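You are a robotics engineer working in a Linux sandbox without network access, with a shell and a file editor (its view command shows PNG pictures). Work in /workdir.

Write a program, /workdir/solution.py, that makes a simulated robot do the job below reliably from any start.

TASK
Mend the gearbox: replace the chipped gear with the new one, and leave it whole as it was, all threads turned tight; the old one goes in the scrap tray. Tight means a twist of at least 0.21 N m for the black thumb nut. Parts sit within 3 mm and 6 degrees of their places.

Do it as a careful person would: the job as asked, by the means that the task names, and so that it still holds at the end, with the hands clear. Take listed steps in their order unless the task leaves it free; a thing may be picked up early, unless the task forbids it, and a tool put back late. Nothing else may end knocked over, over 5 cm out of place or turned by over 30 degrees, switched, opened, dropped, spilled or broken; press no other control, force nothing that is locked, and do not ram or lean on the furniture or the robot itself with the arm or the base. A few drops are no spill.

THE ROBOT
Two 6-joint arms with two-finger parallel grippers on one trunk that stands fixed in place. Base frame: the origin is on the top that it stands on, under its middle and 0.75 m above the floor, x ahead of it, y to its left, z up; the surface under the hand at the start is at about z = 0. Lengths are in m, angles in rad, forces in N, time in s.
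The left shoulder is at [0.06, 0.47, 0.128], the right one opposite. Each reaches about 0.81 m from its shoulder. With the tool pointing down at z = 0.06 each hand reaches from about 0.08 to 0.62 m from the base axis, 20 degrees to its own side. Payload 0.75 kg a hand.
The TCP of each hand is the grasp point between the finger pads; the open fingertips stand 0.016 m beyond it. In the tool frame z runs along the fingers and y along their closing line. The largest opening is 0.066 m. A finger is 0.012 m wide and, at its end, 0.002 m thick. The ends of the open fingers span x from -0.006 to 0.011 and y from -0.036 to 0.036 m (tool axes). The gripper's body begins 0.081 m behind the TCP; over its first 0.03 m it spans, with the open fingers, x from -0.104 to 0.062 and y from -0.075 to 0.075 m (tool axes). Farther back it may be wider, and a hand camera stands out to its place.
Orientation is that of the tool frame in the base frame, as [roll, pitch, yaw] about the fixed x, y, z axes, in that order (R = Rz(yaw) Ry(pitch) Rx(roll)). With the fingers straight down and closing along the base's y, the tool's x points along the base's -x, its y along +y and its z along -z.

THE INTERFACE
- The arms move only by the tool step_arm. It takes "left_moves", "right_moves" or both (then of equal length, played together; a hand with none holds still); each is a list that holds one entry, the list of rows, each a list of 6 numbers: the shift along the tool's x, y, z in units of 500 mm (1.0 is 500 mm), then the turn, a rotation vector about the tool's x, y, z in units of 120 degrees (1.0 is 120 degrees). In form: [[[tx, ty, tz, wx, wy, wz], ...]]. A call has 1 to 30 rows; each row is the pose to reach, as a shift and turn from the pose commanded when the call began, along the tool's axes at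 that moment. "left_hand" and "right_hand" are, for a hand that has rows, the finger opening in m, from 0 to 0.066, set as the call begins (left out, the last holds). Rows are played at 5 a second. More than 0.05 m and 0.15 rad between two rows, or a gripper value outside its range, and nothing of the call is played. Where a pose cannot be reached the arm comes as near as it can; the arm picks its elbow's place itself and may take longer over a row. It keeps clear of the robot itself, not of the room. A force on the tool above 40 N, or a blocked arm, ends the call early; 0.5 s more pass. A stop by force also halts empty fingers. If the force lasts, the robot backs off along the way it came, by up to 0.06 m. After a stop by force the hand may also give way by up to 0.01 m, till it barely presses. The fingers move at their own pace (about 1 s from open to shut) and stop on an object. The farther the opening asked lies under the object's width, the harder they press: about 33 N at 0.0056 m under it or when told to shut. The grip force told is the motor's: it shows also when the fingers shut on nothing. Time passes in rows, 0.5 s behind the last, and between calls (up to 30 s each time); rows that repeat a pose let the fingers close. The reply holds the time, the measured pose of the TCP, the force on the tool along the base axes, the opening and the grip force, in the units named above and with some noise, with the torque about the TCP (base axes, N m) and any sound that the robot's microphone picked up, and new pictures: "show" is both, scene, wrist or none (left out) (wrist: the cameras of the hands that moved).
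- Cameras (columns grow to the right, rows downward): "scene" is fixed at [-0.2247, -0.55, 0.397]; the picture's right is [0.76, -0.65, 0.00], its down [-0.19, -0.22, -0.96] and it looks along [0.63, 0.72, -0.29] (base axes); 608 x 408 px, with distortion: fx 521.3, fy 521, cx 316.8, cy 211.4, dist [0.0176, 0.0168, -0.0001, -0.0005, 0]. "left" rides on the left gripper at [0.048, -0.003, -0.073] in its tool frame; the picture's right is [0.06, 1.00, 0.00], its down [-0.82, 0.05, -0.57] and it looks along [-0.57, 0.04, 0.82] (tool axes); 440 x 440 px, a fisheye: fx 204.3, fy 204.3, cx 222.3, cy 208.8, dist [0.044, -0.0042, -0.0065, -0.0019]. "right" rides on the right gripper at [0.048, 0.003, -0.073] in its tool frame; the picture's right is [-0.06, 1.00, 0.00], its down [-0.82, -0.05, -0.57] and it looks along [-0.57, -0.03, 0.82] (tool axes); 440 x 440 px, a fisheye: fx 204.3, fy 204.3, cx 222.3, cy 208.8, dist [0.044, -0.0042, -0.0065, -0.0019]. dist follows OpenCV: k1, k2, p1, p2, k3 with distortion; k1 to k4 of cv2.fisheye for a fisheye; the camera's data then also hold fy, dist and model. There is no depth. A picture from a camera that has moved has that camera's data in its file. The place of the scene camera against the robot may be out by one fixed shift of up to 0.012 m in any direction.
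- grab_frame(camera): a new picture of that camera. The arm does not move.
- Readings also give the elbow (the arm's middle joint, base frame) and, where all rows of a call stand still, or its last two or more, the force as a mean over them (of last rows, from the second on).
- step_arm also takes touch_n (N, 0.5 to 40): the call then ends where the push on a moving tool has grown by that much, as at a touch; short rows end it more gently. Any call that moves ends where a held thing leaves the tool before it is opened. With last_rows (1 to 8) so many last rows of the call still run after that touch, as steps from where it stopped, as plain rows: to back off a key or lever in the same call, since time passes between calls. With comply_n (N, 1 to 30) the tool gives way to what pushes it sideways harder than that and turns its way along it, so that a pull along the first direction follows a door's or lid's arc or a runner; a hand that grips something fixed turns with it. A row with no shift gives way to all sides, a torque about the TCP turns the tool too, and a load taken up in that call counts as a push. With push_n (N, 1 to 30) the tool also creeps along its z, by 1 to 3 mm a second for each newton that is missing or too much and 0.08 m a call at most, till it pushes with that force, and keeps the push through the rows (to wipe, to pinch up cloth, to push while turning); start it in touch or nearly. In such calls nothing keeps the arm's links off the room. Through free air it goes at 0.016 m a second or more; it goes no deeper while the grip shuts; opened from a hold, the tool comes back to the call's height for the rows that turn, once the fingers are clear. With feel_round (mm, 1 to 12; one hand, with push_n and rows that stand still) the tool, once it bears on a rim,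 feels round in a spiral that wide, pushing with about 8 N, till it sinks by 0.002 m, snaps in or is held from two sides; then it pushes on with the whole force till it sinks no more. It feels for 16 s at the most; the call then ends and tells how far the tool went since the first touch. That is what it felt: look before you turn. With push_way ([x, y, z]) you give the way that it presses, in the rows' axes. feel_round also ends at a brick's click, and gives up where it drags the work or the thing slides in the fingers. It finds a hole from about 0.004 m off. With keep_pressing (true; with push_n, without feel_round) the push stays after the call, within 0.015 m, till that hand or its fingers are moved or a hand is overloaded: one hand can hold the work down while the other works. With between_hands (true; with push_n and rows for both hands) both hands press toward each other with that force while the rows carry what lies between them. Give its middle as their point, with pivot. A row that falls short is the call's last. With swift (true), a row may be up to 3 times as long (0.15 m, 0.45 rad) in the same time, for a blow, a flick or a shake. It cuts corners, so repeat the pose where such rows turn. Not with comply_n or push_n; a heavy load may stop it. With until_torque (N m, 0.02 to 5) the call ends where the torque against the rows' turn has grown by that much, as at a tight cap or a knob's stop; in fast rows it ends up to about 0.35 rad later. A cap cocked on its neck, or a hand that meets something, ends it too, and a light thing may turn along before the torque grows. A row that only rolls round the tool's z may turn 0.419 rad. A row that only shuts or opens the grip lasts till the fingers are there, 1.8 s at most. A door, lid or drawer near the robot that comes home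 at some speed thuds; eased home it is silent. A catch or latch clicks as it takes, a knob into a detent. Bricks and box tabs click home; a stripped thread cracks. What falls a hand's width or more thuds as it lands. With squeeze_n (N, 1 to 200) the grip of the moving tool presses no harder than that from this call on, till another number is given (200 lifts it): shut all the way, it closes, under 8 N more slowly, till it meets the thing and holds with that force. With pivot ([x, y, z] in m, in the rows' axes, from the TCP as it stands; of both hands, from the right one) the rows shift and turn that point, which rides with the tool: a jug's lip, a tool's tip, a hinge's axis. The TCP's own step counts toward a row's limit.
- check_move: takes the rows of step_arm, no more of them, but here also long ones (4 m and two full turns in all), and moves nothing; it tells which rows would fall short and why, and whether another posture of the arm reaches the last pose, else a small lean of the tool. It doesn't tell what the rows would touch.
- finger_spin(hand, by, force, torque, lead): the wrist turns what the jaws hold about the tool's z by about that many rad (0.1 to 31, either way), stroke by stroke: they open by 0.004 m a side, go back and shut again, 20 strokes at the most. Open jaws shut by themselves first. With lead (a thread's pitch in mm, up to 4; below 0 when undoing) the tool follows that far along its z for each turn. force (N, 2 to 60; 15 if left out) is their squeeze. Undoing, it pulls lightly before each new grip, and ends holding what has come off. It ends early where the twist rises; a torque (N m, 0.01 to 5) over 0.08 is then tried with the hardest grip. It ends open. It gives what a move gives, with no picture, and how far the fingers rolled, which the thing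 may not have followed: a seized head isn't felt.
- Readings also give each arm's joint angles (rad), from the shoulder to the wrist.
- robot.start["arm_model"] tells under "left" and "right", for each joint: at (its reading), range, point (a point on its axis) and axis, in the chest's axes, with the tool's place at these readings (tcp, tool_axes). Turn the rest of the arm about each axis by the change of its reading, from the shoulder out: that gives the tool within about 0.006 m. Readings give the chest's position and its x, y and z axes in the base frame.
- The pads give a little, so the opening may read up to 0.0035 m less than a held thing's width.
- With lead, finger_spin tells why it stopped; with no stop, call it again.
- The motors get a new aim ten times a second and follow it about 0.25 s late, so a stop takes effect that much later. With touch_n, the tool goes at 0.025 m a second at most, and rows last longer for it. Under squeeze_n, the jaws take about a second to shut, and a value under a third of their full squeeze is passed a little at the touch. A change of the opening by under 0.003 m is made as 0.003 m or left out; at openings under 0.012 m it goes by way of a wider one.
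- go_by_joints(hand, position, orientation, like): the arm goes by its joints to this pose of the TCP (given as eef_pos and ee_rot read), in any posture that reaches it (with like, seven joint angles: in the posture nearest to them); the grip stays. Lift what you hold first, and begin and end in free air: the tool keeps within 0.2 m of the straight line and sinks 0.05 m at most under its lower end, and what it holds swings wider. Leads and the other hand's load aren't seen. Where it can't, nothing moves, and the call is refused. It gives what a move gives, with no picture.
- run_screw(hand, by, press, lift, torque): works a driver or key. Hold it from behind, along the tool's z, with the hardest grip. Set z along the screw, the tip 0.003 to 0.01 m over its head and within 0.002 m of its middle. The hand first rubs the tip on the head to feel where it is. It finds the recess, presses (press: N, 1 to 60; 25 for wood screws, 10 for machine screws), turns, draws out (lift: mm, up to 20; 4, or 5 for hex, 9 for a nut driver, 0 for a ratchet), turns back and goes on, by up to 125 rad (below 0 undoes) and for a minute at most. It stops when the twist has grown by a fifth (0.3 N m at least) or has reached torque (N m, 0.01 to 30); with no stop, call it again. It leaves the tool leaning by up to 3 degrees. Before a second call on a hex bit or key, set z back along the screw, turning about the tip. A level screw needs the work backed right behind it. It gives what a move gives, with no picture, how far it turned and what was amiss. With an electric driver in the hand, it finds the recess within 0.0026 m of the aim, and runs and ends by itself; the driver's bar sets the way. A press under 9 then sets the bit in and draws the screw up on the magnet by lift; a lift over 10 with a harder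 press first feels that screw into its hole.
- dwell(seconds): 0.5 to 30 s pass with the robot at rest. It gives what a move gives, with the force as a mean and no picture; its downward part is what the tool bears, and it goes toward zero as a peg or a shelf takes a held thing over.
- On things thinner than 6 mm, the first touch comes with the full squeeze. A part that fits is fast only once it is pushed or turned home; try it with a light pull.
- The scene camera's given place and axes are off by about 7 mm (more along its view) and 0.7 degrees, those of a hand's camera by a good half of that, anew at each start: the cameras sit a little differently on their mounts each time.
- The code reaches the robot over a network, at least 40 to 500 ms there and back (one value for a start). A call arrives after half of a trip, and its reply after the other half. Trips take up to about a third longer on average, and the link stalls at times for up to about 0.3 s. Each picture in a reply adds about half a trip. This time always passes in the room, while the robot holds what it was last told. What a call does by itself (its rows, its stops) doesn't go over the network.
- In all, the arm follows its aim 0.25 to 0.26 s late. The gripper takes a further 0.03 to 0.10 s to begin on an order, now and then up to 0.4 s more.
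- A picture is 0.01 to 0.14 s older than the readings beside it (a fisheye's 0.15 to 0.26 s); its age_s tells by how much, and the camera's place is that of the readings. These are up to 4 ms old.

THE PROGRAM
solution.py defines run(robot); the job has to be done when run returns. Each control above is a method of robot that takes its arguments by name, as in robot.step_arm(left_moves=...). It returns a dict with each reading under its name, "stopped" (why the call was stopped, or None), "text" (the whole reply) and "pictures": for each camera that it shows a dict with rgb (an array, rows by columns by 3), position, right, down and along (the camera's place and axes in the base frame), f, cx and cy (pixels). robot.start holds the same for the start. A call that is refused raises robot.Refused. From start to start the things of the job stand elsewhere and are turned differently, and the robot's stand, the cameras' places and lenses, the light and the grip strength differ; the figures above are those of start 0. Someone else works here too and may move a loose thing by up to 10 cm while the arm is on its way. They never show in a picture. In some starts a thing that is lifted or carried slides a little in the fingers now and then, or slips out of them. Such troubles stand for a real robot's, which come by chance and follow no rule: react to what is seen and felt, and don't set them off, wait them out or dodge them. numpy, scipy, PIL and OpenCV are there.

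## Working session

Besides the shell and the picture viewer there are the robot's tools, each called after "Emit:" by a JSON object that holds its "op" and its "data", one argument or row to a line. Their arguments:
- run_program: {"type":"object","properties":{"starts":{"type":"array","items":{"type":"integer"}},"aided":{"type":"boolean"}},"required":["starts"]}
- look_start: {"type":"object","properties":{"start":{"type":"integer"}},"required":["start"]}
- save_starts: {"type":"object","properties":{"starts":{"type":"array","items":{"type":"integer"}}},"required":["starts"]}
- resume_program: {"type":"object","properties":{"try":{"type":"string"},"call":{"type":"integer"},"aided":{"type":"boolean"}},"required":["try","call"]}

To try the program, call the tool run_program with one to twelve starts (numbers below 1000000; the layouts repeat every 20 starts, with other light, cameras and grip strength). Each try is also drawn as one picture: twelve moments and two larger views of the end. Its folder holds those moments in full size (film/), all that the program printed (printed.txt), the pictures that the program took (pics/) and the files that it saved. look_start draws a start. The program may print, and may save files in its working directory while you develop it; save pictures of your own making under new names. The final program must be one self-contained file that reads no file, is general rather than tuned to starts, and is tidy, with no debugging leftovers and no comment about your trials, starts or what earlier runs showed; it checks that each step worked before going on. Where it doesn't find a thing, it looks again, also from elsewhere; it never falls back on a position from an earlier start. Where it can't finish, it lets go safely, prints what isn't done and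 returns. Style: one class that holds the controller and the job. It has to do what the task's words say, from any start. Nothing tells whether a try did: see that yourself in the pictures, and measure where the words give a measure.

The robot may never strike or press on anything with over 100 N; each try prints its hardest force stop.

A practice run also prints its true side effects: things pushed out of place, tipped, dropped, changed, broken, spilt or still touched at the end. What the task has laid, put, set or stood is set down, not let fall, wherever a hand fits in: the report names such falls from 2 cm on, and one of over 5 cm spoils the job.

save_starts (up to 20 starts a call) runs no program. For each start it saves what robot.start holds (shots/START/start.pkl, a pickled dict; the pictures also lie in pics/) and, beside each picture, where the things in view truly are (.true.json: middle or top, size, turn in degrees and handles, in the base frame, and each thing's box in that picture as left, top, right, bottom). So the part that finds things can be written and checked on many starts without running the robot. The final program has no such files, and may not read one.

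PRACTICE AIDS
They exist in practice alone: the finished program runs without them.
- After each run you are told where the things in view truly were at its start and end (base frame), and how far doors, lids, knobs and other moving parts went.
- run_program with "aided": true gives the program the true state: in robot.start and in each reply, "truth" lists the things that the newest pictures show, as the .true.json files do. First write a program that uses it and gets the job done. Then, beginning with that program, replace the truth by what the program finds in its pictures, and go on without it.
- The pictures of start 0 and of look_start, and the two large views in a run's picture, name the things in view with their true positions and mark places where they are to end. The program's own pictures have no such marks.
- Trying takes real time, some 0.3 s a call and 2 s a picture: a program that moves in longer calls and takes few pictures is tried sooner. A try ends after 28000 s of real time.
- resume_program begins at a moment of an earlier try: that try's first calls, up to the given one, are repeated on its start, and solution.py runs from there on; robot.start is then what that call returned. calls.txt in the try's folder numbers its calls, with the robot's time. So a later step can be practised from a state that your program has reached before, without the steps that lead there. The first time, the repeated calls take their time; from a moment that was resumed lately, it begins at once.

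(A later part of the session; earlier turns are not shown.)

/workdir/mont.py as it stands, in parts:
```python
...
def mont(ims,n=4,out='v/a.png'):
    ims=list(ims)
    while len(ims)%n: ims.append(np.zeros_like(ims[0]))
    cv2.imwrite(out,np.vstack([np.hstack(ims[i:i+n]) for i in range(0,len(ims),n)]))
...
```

```bash
cd /workdir; cat dev.py; cat calls.py
```

```text
"""debug harness: logs calls, checkpoints state"""
import pickle,glob,os,time,traceback,job
from job import *
np.set_printoptions(precision=1,suppress=True,linewidth=200)
class Spy:
    def __init__(s,r): s.r=r; s.start=r.start; s.Refused=r.Refused; s.log=[]; s.f=open('log.txt','w',buffering=1)
    def __getattr__(s,n):
        def f(**k):
            o=getattr(s.r,n)(**k); s.log.append((n,k,{a:b for a,b in o.items() if a!='pictures'}))
            if 'truth' in o: s.truth=o['truth']
            if o.get('stopped') or n in('finger_spin','check_move') or 'sound' in o['text'] or 'feel_round' in k:
                print('   !!',len(s.log),n,o.get('stopped'),'|'.join(l for l in o['text'].split('\n') if not l.startswith(('left_','right_','chest','left joints','right joints','clock','stop'))),file=s.f)
            return o
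        return f
class Dev(GearboxRepair):
    def __init__(s,robot,state=None):
        s.views_=[]; spy=Spy(robot); s.n0=0
        if state:
            s.robot=spy; s.reply=robot.start; s.__dict__.update(pickle.load(open(state,'rb'))); s.read_joints()
            for p,f in zip(s.parts,make_parts()+[make_gear('new gear',25,-1,1),make_gear('fixed gear',19,1,1)]): vars(p).update({k:v for k,v in vars(f).items() if k not in('pose','fitted')})
        else:
            super().__init__(spy)
            if 'truth' in robot.start: s.g=np.array([t for t in robot.start['truth'] if t['name']=='end plate'][0]['centre'])*[1,1,0]; spy.truth=robot.start['truth']
    def say(s,*a): print(s.n0+len(s.robot.log),round(s.reply['clock']),*a,file=s.robot.f)
    def mark(s,name):
        d={k:v for k,v in s.__dict__.items() if k not in('robot','reply','views_') and not callable(v)}; d['n0']=s.n0+len(s.robot.log)
        pickle.dump(d,open(f"state_{d['n0']}.pkl",'wb')); s.say('=== MARK',name)
    def snap(s,arm):
        v=super().snap(arm)
        s.views_.append(dict(rgb=v.rgb.astype(np.uint8),n=s.n0+len(s.robot.log),arm=arm.name,camera=v.camera,mount=arm.mount,gap=s.gap(arm),focal=v.focal,centre=v.centre,dist=v.dist,held=arm.held and arm.held.name,grip=arm.grip,parts=[(p.name,p.pose,p.fitted) for p in s.parts],truth=s.robot.__dict__.get('truth'),stand=arm.stand,q=arm.q,g=s.__dict__.get('g')))
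        v.id=len(s.views_)-1; v.arm=arm.name
        return v
    def track_gearbox(s,view,c,r):
        fit=super().track_gearbox(view,c,r); tip=apply(inv(s.arms[view.arm].mount),[0,0,TIP])
        s.say('  sight',view.id,view.arm,round(fit.share,2),fit.count,(apply(fit.camera,tip)-apply(c,tip))*1e3)
        return fit
    def look(s,arm,*a):
        v=super().look(arm,*a); s.views_[v.id]['camera']=v.camera; return v
    def where(s,arm,tag='',goal=None):
        t=s.tool(arm); r=s.reply; h=arm.name
        s.say(tag,'tip',apply(t,[0,0,TIP])*1e3,'lean',np.degrees(t[:2,2]),'yaw',round(np.degrees(heading(t)),1),'gap',round(s.gap(arm)*1e3,1),r[h+'_grasp_force'],'F',r[h+'_wrist_force'],r[h+'_ft_torque'])
    def true(s,name):
        for t in s.robot.truth:
            if t['name']==name and 'centre' in t: s.say('     TRUE',name,(np.array(t['centre'])-s.g)*1e3,t['yaw'],t['tilt'])
    def close(s):
        pickle.dump(s.views_,open('views.pkl','wb')); pickle.dump(s.robot.log,open('log.pkl','wb'))

    def tr(s,part,pose):
        nm='black thumb nut' if 'nut' in part.name else part.name.replace('left ','').replace('right ','')
        c=apply(pose,[0,0,.0125 if 'hub' in nm else part.height/2])
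        T=[t for t in s.robot.__dict__.get('truth') or [] if t['name']==nm and 'centre' in t]
        if not T or 'g' not in s.__dict__: return ''
        t=min(T,key=lambda t:norm(np.array(t['centre'])-s.g-c))
        return f"err {(c-np.array(t['centre'])+s.g)*1e3} tilt {t['tilt']} yaw {t['yaw']}"
    def carry_out(s,step,part):
        s.mark(f'{step.__name__} {part.name}'); return super().carry_out(step,part)
    def go(s,first=0,last=99):
        for k,(step,part) in enumerate(s.steps()):
            if first<=k<=last: s.k=k; s.carry_out(step,part)
def _wrap(name):
    def f(s,*a,**k):
        try: r=getattr(GearboxRepair,name)(s,*a,**k)
        except RuntimeError as e:
            if not hasattr(e,'told'): e.told=1; s.where(s.active,f'XXX {name}: {e}')
            raise
        if name in LOUD: s.where(s.active,name+(f'={r:.2f}' if isinstance(r,(float,bool,np.bool_)) else ''))
        return r
    f.__name__=name; setattr(Dev,name,f)
LOUD={'lower_onto','sink','stroke','tighten'}
for _n in LOUD|{'take_off','put_on','scrap','recover'}: _wrap(_n)
_match=job.match; CUR=[]
def _m(view,part,guess,*sp,**k):
    f=_match(view,part,guess,*sp,**k)
    if CUR and (norm((view.camera-guess)[:3,3])<.2 or f.score>.3):
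        s=CUR[0]; a=s.arms[view.arm]; g=inv(s.tool(a))@f.pose
        s.say('  match',view.id,part.name[:12],'%.2f'%f.score,'at',f.pose[:3,3]*1e3,'d',(f.pose-guess)[:3,3]*1e3,'tilt',np.degrees(f.pose[:2,2]),'yaw %.1f'%np.degrees(yaw_of(f.pose)),*(('grip',g[:3,3]*1e3) if a.held is part else ()),s.tr(part,f.pose))
    return f
job.match=_m
def session(robot,body,state=None):
    if isinstance(state,dict): n=int(os.getcwd().split('start')[-1].split('_')[0]); state='/workdir/runs/%s_start%d/state_%d.pkl'%(state[n][0],n,state[n][1])
    s=Dev(robot,state); CUR[:]=[s]; s.start_no=int(os.getcwd().split('start')[-1].split('_')[0])
    try: body(s)
    except Exception: s.say(traceback.format_exc()); print('EXC',traceback.format_exc()[-150:])
    finally: s.mark('end'); s.close()
_side=job.match_on_side
def _s(view,part,spot):
    f=_side(view,part,spot)
    if CUR and f.score>.3: s=CUR[0]; s.say('  side',view.id,part.name[:12],'%.2f'%f.score,'at',f.pose[:3,3]*1e3,'axis',f.pose[:3,2],s.tr(part,f.pose))
    return f
job.match_on_side=_s
"""calls.py run a b [statefile]: per-call point positions"""
import sys
from dev import *
d=sorted(glob.glob('runs/'+sys.argv[1]+('' if 'start' in sys.argv[1] else '*')))[0]; a,b=int(sys.argv[2]),int(sys.argv[3]); L=pickle.load(open(d+'/log.pkl','rb')); V=pickle.load(open(d+'/views.pkl','rb'))
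S=sorted((pickle.load(open(f,'rb')) for f in glob.glob(d+'/state_*')),key=lambda s:s['n0']); n0=S[-1]['n0']-len(L); st=[s for s in S if s['n0']>=b][0]
for i in range(a,b+1):
    n,k,r=L[i-1-n0]
    if n!='step_arm': continue
    h='left' if 'left_moves' in k else 'right'; arm=st['arms'][h]; q=np.array(r[h+'_joint angles'])[JOINTS]
    q=(q+joints_for(arm,frame(r[h+'_eef_pos'],Rotation.from_euler('xyz',r[h+'_ee_rot']).as_matrix()),q))/2; t=chain(arm,q,arm.errors)[0]
    v=[v for v in V if v['n']<=i][-1:]; p=v[0]['grip'][:3,3] if v and v[0]['held'] else [0,0,TIP]
    rows=np.array(k[h+'_moves'][0]); last=rows[-1]*np.repeat([500,2094],3)
    print(' '.join(' '.join(map(str,(i,len(rows),last,{a:b for a,b in k.items() if 'moves' not in a and a!='push_way'} or '','->',apply(t,p)*1e3,'dq',np.rint((q-q0)*1e3).astype(int) if 'q0' in dir() else '','F',r[h+'_wrist_force'],r[h+'_ft_torque'][2],round(r[h+'_finger_gap']*1e3,1)))).replace('[ ','[').split())); q0=q
```

View /workdir/runs/035_start818/film.png

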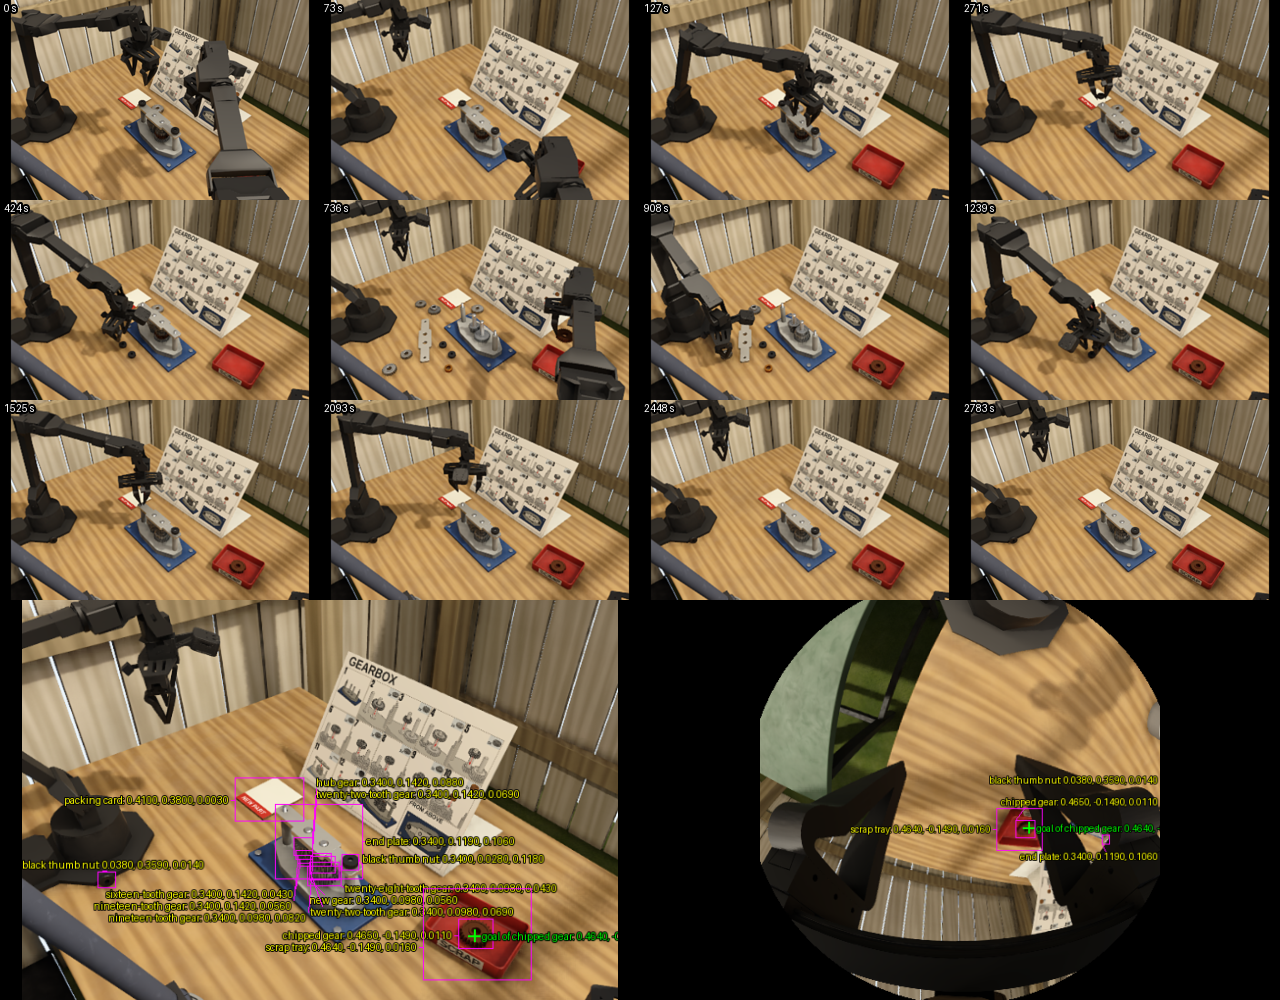

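```bash
cd /workdir && head -3 runs/035_start818/calls.txt | cut -c1-300; awk 'NR>=640 && NR<=740' runs/035_start818/calls.txt | cut -c1-230; ls runs/035_start818/pics | sed -n '100,140p' | tr '\n' ' '; ls runs/035_start818/film
```

```text
1 3.6 s step_arm
2 7.5 s step_arm
3 8.6 s dwell
640 1254.0 s step_arm
641 1258.7 s step_arm
642 1259.8 s dwell
643 1260.0 s grab_frame
644 1261.7 s step_arm
645 1262.6 s step_arm
646 1265.2 s step_arm
647 1267.0 s step_arm
648 1273.0 s step_arm
649 1276.2 s step_arm
650 1277.3 s step_arm
651 1279.7 s step_arm
652 1281.1 s step_arm
653 1282.6 s step_arm
654 1283.8 s step_arm
655 1285.0 s step_arm
656 1286.3 s step_arm
657 1287.5 s step_arm
658 1288.8 s step_arm
659 1290.0 s step_arm
660 1291.3 s step_arm
661 1292.5 s step_arm
662 1293.8 s step_arm
663 1295.0 s step_arm
664 1296.7 s step_arm
665 1299.9 s step_arm
666 1301.7 s step_arm
667 1302.5 s step_arm
668 1304.0 s step_arm
669 1305.3 s step_arm
670 1306.5 s step_arm
671 1307.8 s step_arm
672 1309.0 s step_arm
673 1310.2 s step_arm
674 1311.5 s step_arm
675 1312.8 s step_arm
676 1314.0 s step_arm
677 1315.2 s step_arm
678 1316.5 s step_arm
679 1318.1 s step_arm
680 1320.5 s step_arm
681 1321.9 s step_arm
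682 1323.2 s step_arm
683 1324.4 s step_arm
684 1325.6 s step_arm
685 1326.9 s step_arm
686 1328.1 s step_arm
687 1329.3 s step_arm
688 1330.6 s step_arm
689 1331.8 s step_arm
690 1333.0 s step_arm
691 1334.3 s step_arm
692 1335.5 s step_arm
693 1337.2 s step_arm
694 1339.6 s step_arm
695 1341.0 s step_arm
696 1342.3 s step_arm
697 1343.5 s step_arm
698 1344.7 s step_arm
699 1346.0 s step_arm
700 1347.2 s step_arm
701 1348.5 s step_arm
702 1349.7 s step_arm
703 1351.0 s step_arm
704 1352.2 s step_arm
705 1353.5 s step_arm
706 1354.7 s step_arm
707 1356.3 s step_arm
708 1358.8 s step_arm
709 1360.2 s step_arm
710 1361.7 s step_arm
711 1362.9 s step_arm
712 1364.1 s step_arm
713 1365.4 s step_arm
714 1366.7 s step_arm
715 1367.9 s step_arm
716 1369.1 s step_arm
717 1370.3 s step_arm
718 1371.6 s step_arm
719 1372.8 s step_arm
720 1374.2 s step_arm
721 1375.8 s step_arm
722 1378.6 s step_arm
723 1380.0 s step_arm
724 1381.3 s step_arm
725 1382.5 s step_arm
726 1383.8 s step_arm
727 1385.0 s step_arm
728 1386.2 s step_arm
729 1387.5 s step_arm
730 1388.7 s step_arm
731 1390.0 s step_arm
732 1391.2 s step_arm
733 1392.4 s step_arm
734 1393.7 s step_arm
735 1395.5 s step_arm
736 1396.4 s step_arm
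737 1399.6 s step_arm
738 1401.6 s step_arm
739 1402.5 s step_arm
740 1403.9 s step_arm
1065_left.png 1068_left.json 1068_left.png 1071_left.json 1071_left.png 1074_left.json 1074_left.png 1077_left.json 1077_left.png 107_left.json 107_left.png 1080_left.json 1080_left.png 1083_left.json 1083_left.png 1087_left.json 1087_left.png 1092_left.json 1092_left.png 1095_left.json 1095_left.png 1100_left.json 1100_left.png 1103_left.json 1103_left.png 1107_left.json 1107_left.png 1111_left.json 1111_left.png 1114_left.json 1114_left.png 1117_left.json 1117_left.png 111_left.json 111_left.png 1120_left.json 1120_left.png 1124_left.json 1124_left.png 1127_left.json 1127_left.png 00_0s.png
01_73s.png
02_127s.png
03_271s.png
04_424s.png
05_736s.png
06_908s.png
07_1239s.png
08_1525s.png
09_2093s.png
10_2448s.png
11_2783s.png
```

```bash
cd /workdir && ls runs/035_start818/pics/*.png | sed 's/.*\///' | sort -n | awk -F_ '$1>540 && $1<900' | tr '\n' ' '; echo; awk 'NR>=560 && NR<=830 {printf "%s:%.1f%s ", $1, $2-p, ($4=="step_arm"?"":substr($4,1,1)); p=$2}' runs/035_start818/calls.txt; cat mont.py
```

```text
541_left.png 545_left.png 552_left.png 556_left.png 566_left.png 569_left.png 577_left.png 580_left.png 593_left.png 596_left.png 603_left.png 607_left.png 617_left.png 620_left.png 624_left.png 632_left.png 636_left.png 687_left.png 691_left.png 699_left.png 703_left.png 
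560:1077.7g 561:4.5 562:1.2d 563:0.1g 564:7.2 565:0.8 566:1.2d 567:0.1g 568:1.9 569:0.9 570:1.4 571:1.2 572:1.3 573:2.5 574:1.1d 575:0.1g 576:7.2 577:3.5 578:1.1d 579:0.1g 580:2.0 581:0.8 582:0.8 583:2.7 584:1.6 585:6.1 586:3.4 587:0.9 588:3.8 589:3.5 590:0.8 591:0.8 592:3.7 593:3.2 594:4.3 595:3.3 596:1.0 597:3.6 598:3.1 599:3.6 600:3.3 601:0.8 602:0.8 603:3.7 604:3.2 605:0.9 606:3.8 607:3.5 608:4.1 609:3.2 610:4.2 611:3.3 612:0.9 613:2.3 614:1.6 615:0.8 616:1.1 617:1.2 618:1.3 619:1.2 620:1.3 621:1.2 622:1.4 623:1.3 624:1.4 625:2.5 626:1.3 627:1.1d 628:0.1g 629:7.1 630:3.0 631:1.1d 632:0.2g 633:2.5 634:1.5 635:1.2 636:1.6 637:2.4 638:1.2d 639:0.1g 640:7.2 641:4.7 642:1.1d 643:0.2g 644:1.7 645:0.9 646:2.6 647:1.8 648:6.0 649:3.2 650:1.1 651:2.4 652:1.4 653:1.5 654:1.2 655:1.2 656:1.3 657:1.2 658:1.3 659:1.2 660:1.3 661:1.2 662:1.3 663:1.2 664:1.7 665:3.2 666:1.8 667:0.8 668:1.5 669:1.3 670:1.2 671:1.3 672:1.2 673:1.2 674:1.3 675:1.3 676:1.2 677:1.2 678:1.3 679:1.6 680:2.4 681:1.4 682:1.3 683:1.2 684:1.2 685:1.3 686:1.2 687:1.2 688:1.3 689:1.2 690:1.2 691:1.3 692:1.2 693:1.7 694:2.4 695:1.4 696:1.3 697:1.2 698:1.2 699:1.3 700:1.2 701:1.3 702:1.2 703:1.3 704:1.2 705:1.3 706:1.2 707:1.6 708:2.5 709:1.4 710:1.5 711:1.2 712:1.2 713:1.3 714:1.3 715:1.2 716:1.2 717:1.2 718:1.3 719:1.2 720:1.4 721:1.6 722:2.8 723:1.4 724:1.3 725:1.2 726:1.3 727:1.2 728:1.2 729:1.3 730:1.2 731:1.3 732:1.2 733:1.2 734:1.3 735:1.8 736:0.9 737:3.2 738:2.0 739:0.9 740:1.4 741:1.2 742:1.3 743:1.2 744:1.2 745:1.2 746:1.3 747:1.2 748:1.3 749:1.2 750:1.3 751:1.7 752:2.4 753:1.4 754:1.7 755:1.3 756:1.2 757:1.2 758:1.3 759:1.2 760:1.3 761:1.2 762:1.2 763:1.3 764:1.2 765:1.8 766:0.8 767:3.2 768:2.0 769:0.8 770:0.8 771:1.3 772:1.2 773:1.2 774:1.3 775:1.2 776:1.3 777:1.2 778:1.2 779:1.4 780:1.3 781:1.3 782:1.8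 783:2.1 784:1.6 785:1.4 786:1.2 787:1.3 788:1.2 789:1.3 790:1.2 791:1.3 792:1.2 793:1.2 794:1.3 795:1.2 796:1.7 797:2.4 798:1.4 799:0.9 800:1.5 801:1.2 802:1.3 803:1.2 804:1.2 805:1.3 806:1.2 807:1.3 808:1.2 809:1.2 810:1.3 811:1.6 812:3.3 813:1.8 814:0.8 815:0.9 816:1.2 817:1.2 818:1.3 819:1.2 820:1.4 821:1.2 822:1.2 823:1.3 824:1.2 825:1.2 826:1.3 827:1.6 828:2.5 829:1.5 830:1.5 import cv2,numpy as np,sys,glob
def mont(ims,n=4,out='v/a.png'):
    ims=list(ims)
    while len(ims)%n: ims.append(np.zeros_like(ims[0]))
    cv2.imwrite(out,np.vstack([np.hstack(ims[i:i+n]) for i in range(0,len(ims),n)]))
if __name__=='__main__': mont([cv2.imread(f) for f in sys.argv[1:]])
```

```bash
cd /workdir && awk 'NR>=830 && NR<=900 {printf "%s:%.1f%s ", $1, $2-p, ($4=="step_arm"?"":substr($4,1,1)); p=$2}' runs/035_start818/calls.txt; echo; grep -c grab_frame runs/035_start818/calls.txt; ls runs/035_start818/pics/*.png | wc -l; ls runs/035_start818/pics/*.png | sed 's/.*\///' | sort -n > /tmp/p.txt; grep grab_frame runs/035_start818/calls.txt > /tmp/g.txt; tail -n +4 /tmp/p.txt | paste - /tmp/g.txt | awk '$2>600 && $2<1000' | head -30
```

```text
830:1528.0 831:1.2 832:1.3 833:1.2 834:1.3 835:1.2 836:1.3 837:1.2 838:1.2 839:1.3 840:1.2 841:1.6 842:2.4 843:1.5 844:1.5 845:1.2 846:1.2 847:1.3 848:1.2 849:1.4 850:1.2 851:1.3 852:1.2 853:1.3 854:1.2 855:1.8 856:3.3 857:1.9 858:0.8 859:1.3 860:1.2 861:1.3 862:1.2 863:1.2 864:1.3 865:1.2 866:1.3 867:1.2 868:1.2 869:1.2 870:1.3 871:1.8 872:3.9 873:1.1d 874:0.2g 875:8.2 876:1.2d 877:0.1g 878:7.9 879:3.2 880:1.2d 881:0.1g 882:7.0 883:1.2d 884:0.1g 885:8.0 886:1.8 887:1.2d 888:0.2g 889:7.7 890:2.8 891:1.2d 892:0.1g 893:6.7 894:1.1d 895:0.1g 896:7.4 897:1.2d 898:0.1g 899:6.1 900:1.1d 
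246
249
687_left.png	628 1224.9 s grab_frame
691_left.png	632 1236.3 s grab_frame
699_left.png	639 1246.8 s grab_frame
703_left.png	643 1260.0 s grab_frame
938_left.png	874 1589.6 s grab_frame
941_left.png	877 1599.1 s grab_frame
946_left.png	881 1611.5 s grab_frame
949_left.png	884 1619.8 s grab_frame
953_left.png	888 1631.0 s grab_frame
957_left.png	892 1642.8 s grab_frame
960_left.png	895 1650.7 s grab_frame
963_left.png	898 1659.4 s grab_frame
966_left.png	901 1666.7 s grab_frame
969_left.png	904 1675.8 s grab_frame
972_left.png	907 1683.7 s grab_frame
977_left.png	911 1695.9 s grab_frame
980_left.png	914 1704.1 s grab_frame
984_left.png	918 1715.5 s grab_frame
987_left.png	921 1722.5 s grab_frame
990_left.png	924 1726.8 s grab_frame
993_left.png	927 1731.0 s grab_frame
996_left.png	930 1735.0 s grab_frame
999_left.png	933 1739.6 s grab_frame
1002_left.png	936 1754.6 s grab_frame
1005_left.png	939 1763.4 s grab_frame
1008_left.png	942 1771.5 s grab_frame
1013_right.png	946 1784.1 s grab_frame
1016_right.png	949 1788.4 s grab_frame
1019_right.png	952 1792.6 s grab_frame
1022_right.png	955 1796.7 s grab_frame
```

```bash
cd /workdir && P=runs/035_start818/pics; python3 -c "
import cv2,numpy as np
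from mont import mont
P='runs/035_start818/pics/'
ims=[cv2.resize(cv2.imread(P+f'{n}_left.png')[90:310,110:330],None,fx=2,fy=2,interpolation=cv2.INTER_CUBIC) for n in (624,632,636,691,699,703,938,941)]
mont(ims,3)
"
```

```text
(no output)
```

View /workdir/v/a.png

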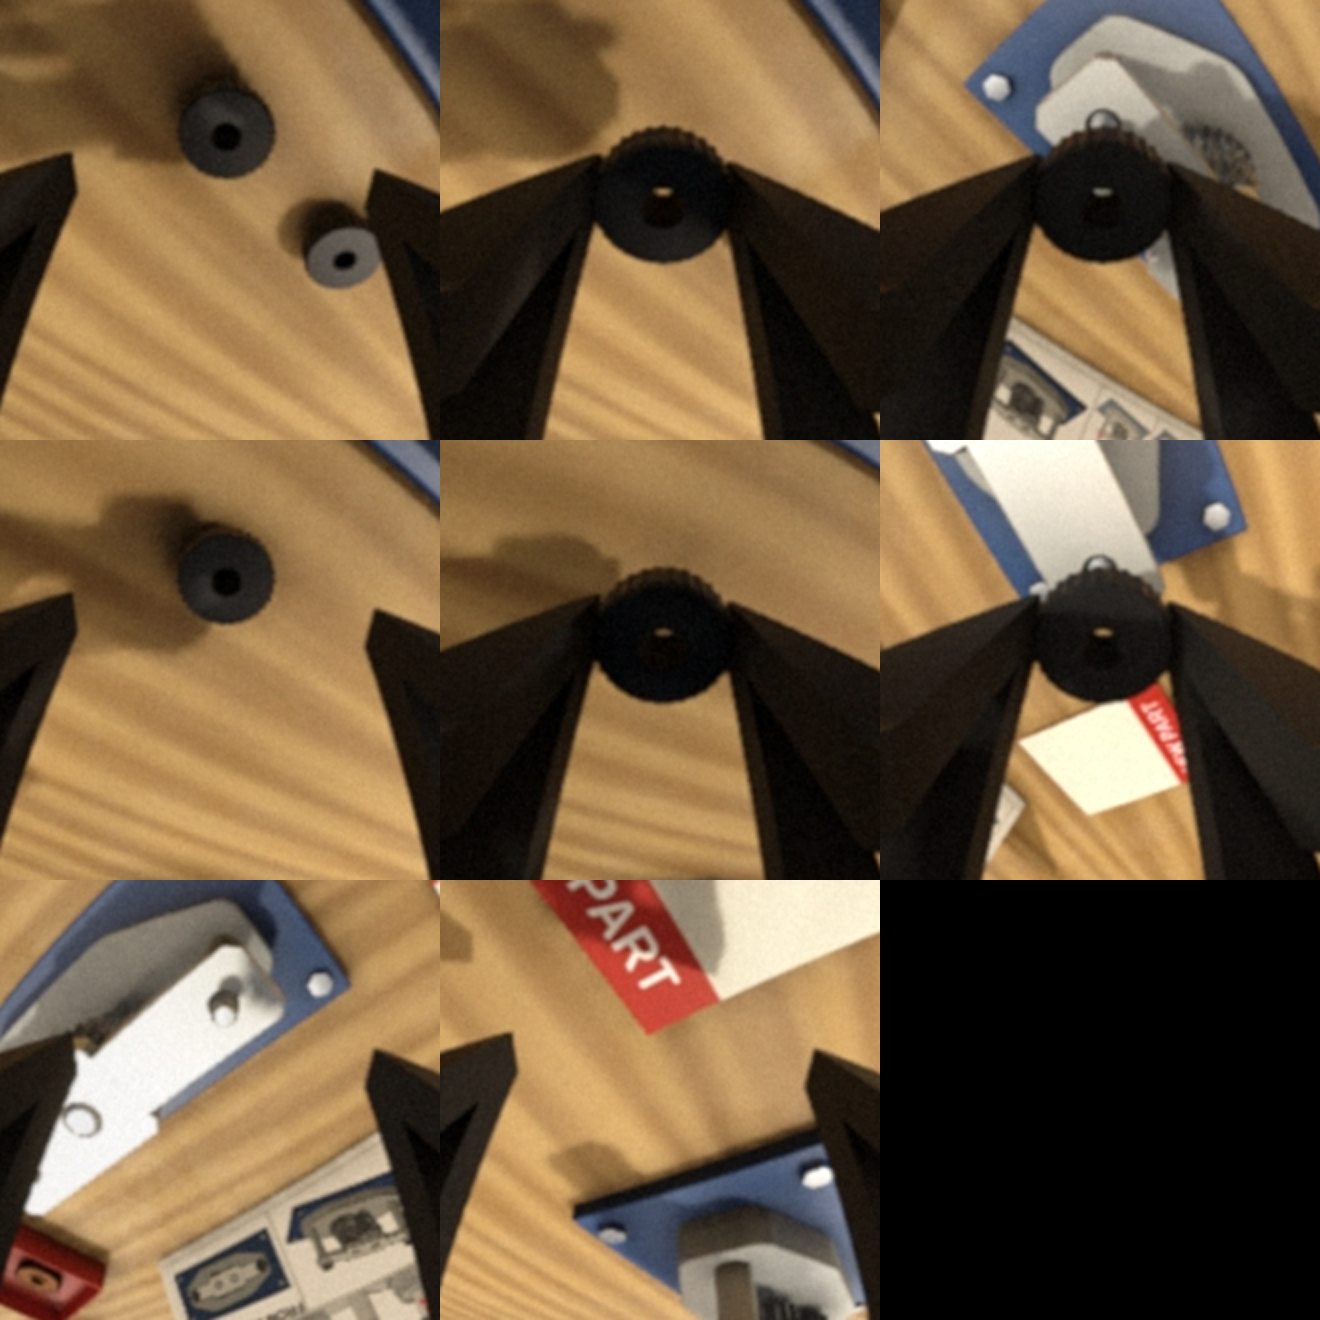

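```bash
cd /workdir
cat > solution.py <<'E'
import sys; sys.path.insert(0,'/workdir')
import numpy as np
def tell(tag,r):
    print(tag,r['left_eef_pos'],r['left_ee_rot'],'J6',r['left_joint angles'][6],'gap',r['left_finger_gap'],'F',r['left_wrist_force'],r['left_ft_torque'],r.get('stopped'),[(t['centre'],t['yaw'],t['tilt']) for t in r.get('truth',[]) if 'nut' in t['name'] and 'centre' in t], [l for l in r['text'].split('\n') if 'sound' in l])
def run(robot):
    tell('start',robot.start)
    robot.dwell(seconds=0.5)
    tell('pic',robot.grab_frame(camera='left'))
    tell('pic',robot.grab_frame(camera='scene'))
    n=11
    r=robot.step_arm(left_moves=[[[0,0,0,0,0,-3.8*k/n/2.0944] for k in range(0,n+1)]],left_hand=0.0378)
    tell('back',r)
    robot.dwell(seconds=0.5)
    tell('pic',robot.grab_frame(camera='left'))
    tell('pic',robot.grab_frame(camera='scene'))
E
```

```text
(no output)
```

Emit:
{"op": "resume_program", "data": {
  "try": "035_start818",
  "call": 648,
  "aided": true
}}

```text
start 818: the program crashed; ended at 1274 s after 2 calls; force stops 0; side effects: gear nut0 is still touched; picture: runs/036_start818/film.png
truly, at the start (base frame, m): twenty-eight-tooth gear middle [0.34, 0.098, 0.043], turned 96.0 degrees; sixteen-tooth gear middle [0.34, 0.142, 0.043], turned -90.0 degrees; new gear middle [0.442, 0.258, 0.007], turned -33.0 degrees; nineteen-tooth gear middle [0.34, 0.142, 0.056], turned -90.0 degrees; twenty-two-tooth gear middle [0.34, 0.098, 0.069], turned 98.0 degrees; twenty-two-tooth gear middle [0.34, 0.142, 0.069], turned -90.0 degrees; nineteen-tooth gear middle [0.34, 0.098, 0.082], turned 99.0 degrees; hub gear middle [0.34, 0.142, 0.088], turned -90.0 degrees; end plate middle [0.34, 0.12, 0.106], turned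 -90.0 degrees; black thumb nut middle [0.34, 0.212, 0.118], turned -90.0 degrees; black thumb nut middle [0.34, 0.028, 0.118], turned -90.0 degrees; chipped gear middle [0.34, 0.098, 0.056], turned 97.0 degrees; scrap tray top [0.464, -0.149, 0.004], turned -78.0 degrees; scrap tray middle [0.464, -0.149, 0.016], turned -78.0 degrees; leaflet middle [0.61, 0.192, 0.133], turned -87.0 degrees; packing card middle [0.41, 0.38, 0.003], turned -87.0 degrees
truly, at the end (base frame, m): twenty-eight-tooth gear middle [0.34, 0.098, 0.043], turned 96.0 degrees; sixteen-tooth gear middle [0.34, 0.142, 0.043], turned -90.0 degrees; new gear middle [0.34, 0.098, 0.056], turned -173.0 degrees; nineteen-tooth gear middle [0.34, 0.142, 0.056], turned -94.0 degrees; twenty-two-tooth gear middle [0.34, 0.098, 0.069], turned 81.0 degrees; twenty-two-tooth gear middle [0.34, 0.142, 0.069], turned -90.0 degrees; nineteen-tooth gear middle [0.34, 0.098, 0.082], turned 99.0 degrees; hub gear middle [0.34, 0.142, 0.088], turned -104.0 degrees; end plate middle [0.34, 0.119, 0.106], turned -90.0 degrees; black thumb nut middle [0.339, 0.209, 0.13], turned 148.0 degrees; black thumb nut middle [0.34, 0.028, 0.118], turned 47.0 degrees; chipped gear middle [0.465, -0.149, 0.011], turned 27.0 degrees; scrap tray top [0.464, -0.149, 0.004], turned -78.0 degrees; packing card middle [0.41, 0.38, 0.003], turned -87.0 degrees; leaflet middle [0.61, 0.192, 0.133], turned -87.0 degrees; scrap tray middle [0.464, -0.149, 0.016], turned -78.0 degrees
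start [0.335, 0.2057, 0.1414] [3.131, 0.132, 0.448] J6 -2.023 gap 0.0268 F [-7.9, 7.1, 6.6] [-0.09, -0.19, 0.07] None [([0.339, 0.209, 0.13], 148.0, 1), ([0.34, 0.028, 0.118], 47.0, 0)] []
Traceback (most recent call last):
  File "solution.py", line 8, in run
    tell('pic',robot.grab_frame(camera='left'))
    ~~~~^^^^^^^^^^^^^^^^^^^^^^^^^^^^^^^^^^^^^^^
  File "solution.py", line 4, in tell
    print(tag,r['left_eef_pos'],r['left_ee_rot'],'J6',r['left_joint angles'][6],'gap',r['left_finger_gap'],'F',r['left_wrist_force'],r['left_ft_torque'],r.get('stopped'),[(t['centre'],t['yaw'],t['tilt']) for t in r.get('truth',[]) if 'nut' in t['name'] and 'centre' in t], [l for l in r['text'].split('\n') if 'sound' in l])
              ~^^^^^^^^^^^^^^^^
KeyError: 'left_eef_pos'
```

```bash
cd /workdir && grep -n "THREAD\|NUT_Z\|pin_top" src/30*.py; cat > solution.py <<'E'
import sys; sys.path.insert(0,'/workdir')
import numpy as np
def tell(tag,r):
    if 'left_eef_pos' in r: print(tag,r['left_eef_pos'],r['left_ee_rot'],'J',r['left_joint angles'],'gap',r['left_finger_gap'],'F',r['left_wrist_force'],r['left_ft_torque'],r.get('stopped'))
    print('   ',[(t['centre'],t['yaw'],t['tilt']) for t in r.get('truth',[]) if 'nut' in t['name'] and 'centre' in t], [l for l in r['text'].split('\n') if 'sound' in l])
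def run(robot):
    tell('start',robot.start)
    robot.dwell(seconds=0.5)
    tell('pic',robot.grab_frame(camera='left'))
    tell('pic',robot.grab_frame(camera='scene'))
E
```

```text
7:PLATE_Z, NUT_Z = 0.101, 0.111
8:THREAD_PITCH, THREAD_LENGTH = 0.00125, 0.0075
52:                  pin_top=STUD_TOP if z >= PLATE_Z else SHAFT_TOP)
81:    nut = make_part(name, "nut", side * STUD_Y, NUT_Z, 0.0137, 0.0144, solids, marks)
```

Emit:
{"op": "resume_program", "data": {
  "try": "035_start818",
  "call": 647,
  "aided": true
}}

```text
start 818: the program ran to its end; ended at 1268 s after 3 calls; force stops 0; side effects: gear nut0 is still touched; picture: runs/037_start818/film.png
truly, at the start (base frame, m): twenty-eight-tooth gear middle [0.34, 0.098, 0.043], turned 96.0 degrees; sixteen-tooth gear middle [0.34, 0.142, 0.043], turned -90.0 degrees; new gear middle [0.442, 0.258, 0.007], turned -33.0 degrees; nineteen-tooth gear middle [0.34, 0.142, 0.056], turned -90.0 degrees; twenty-two-tooth gear middle [0.34, 0.098, 0.069], turned 98.0 degrees; twenty-two-tooth gear middle [0.34, 0.142, 0.069], turned -90.0 degrees; nineteen-tooth gear middle [0.34, 0.098, 0.082], turned 99.0 degrees; hub gear middle [0.34, 0.142, 0.088], turned -90.0 degrees; end plate middle [0.34, 0.12, 0.106], turned -90.0 degrees; black thumb nut middle [0.34, 0.212, 0.118], turned -90.0 degrees; black thumb nut middle [0.34, 0.028, 0.118], turned -90.0 degrees; chipped gear middle [0.34, 0.098, 0.056], turned 97.0 degrees; scrap tray top [0.464, -0.149, 0.004], turned -78.0 degrees; scrap tray middle [0.464, -0.149, 0.016], turned -78.0 degrees; leaflet middle [0.61, 0.192, 0.133], turned -87.0 degrees; packing card middle [0.41, 0.38, 0.003], turned -87.0 degrees
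truly, at the end (base frame, m): twenty-eight-tooth gear middle [0.34, 0.098, 0.043], turned 96.0 degrees; sixteen-tooth gear middle [0.34, 0.142, 0.043], turned -90.0 degrees; new gear middle [0.34, 0.098, 0.056], turned -173.0 degrees; nineteen-tooth gear middle [0.34, 0.142, 0.056], turned -94.0 degrees; twenty-two-tooth gear middle [0.34, 0.098, 0.069], turned 81.0 degrees; twenty-two-tooth gear middle [0.34, 0.142, 0.069], turned -90.0 degrees; nineteen-tooth gear middle [0.34, 0.098, 0.082], turned 99.0 degrees; hub gear middle [0.34, 0.142, 0.088], turned -104.0 degrees; end plate middle [0.34, 0.119, 0.106], turned -90.0 degrees; black thumb nut middle [0.339, 0.204, 0.129], turned 2.0 degrees; black thumb nut middle [0.34, 0.028, 0.118], turned 47.0 degrees; chipped gear middle [0.465, -0.149, 0.011], turned 27.0 degrees; scrap tray top [0.464, -0.149, 0.004], turned -78.0 degrees; packing card middle [0.41, 0.38, 0.003], turned -87.0 degrees; leaflet middle [0.61, 0.192, 0.133], turned -87.0 degrees; scrap tray middle [0.464, -0.149, 0.016], turned -78.0 degrees
start [0.3365, 0.2048, 0.1395] [-3.131, 0.05, -2.082] J [0.791, 0.119, 0.0, 1.723, -0.054, 1.306, 1.864] gap 0.0268 F [-0.3, 0.3, 8.9] [0.04, 0.0, -0.01] None
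    [([0.339, 0.204, 0.129], 2.0, 7), ([0.34, 0.028, 0.118], 47.0, 0)] []
    [([0.339, 0.204, 0.129], 2.0, 7), ([0.34, 0.028, 0.118], 47.0, 0)] []
    [([0.339, 0.204, 0.129], 2.0, 7), ([0.34, 0.028, 0.118], 47.0, 0)] []
```

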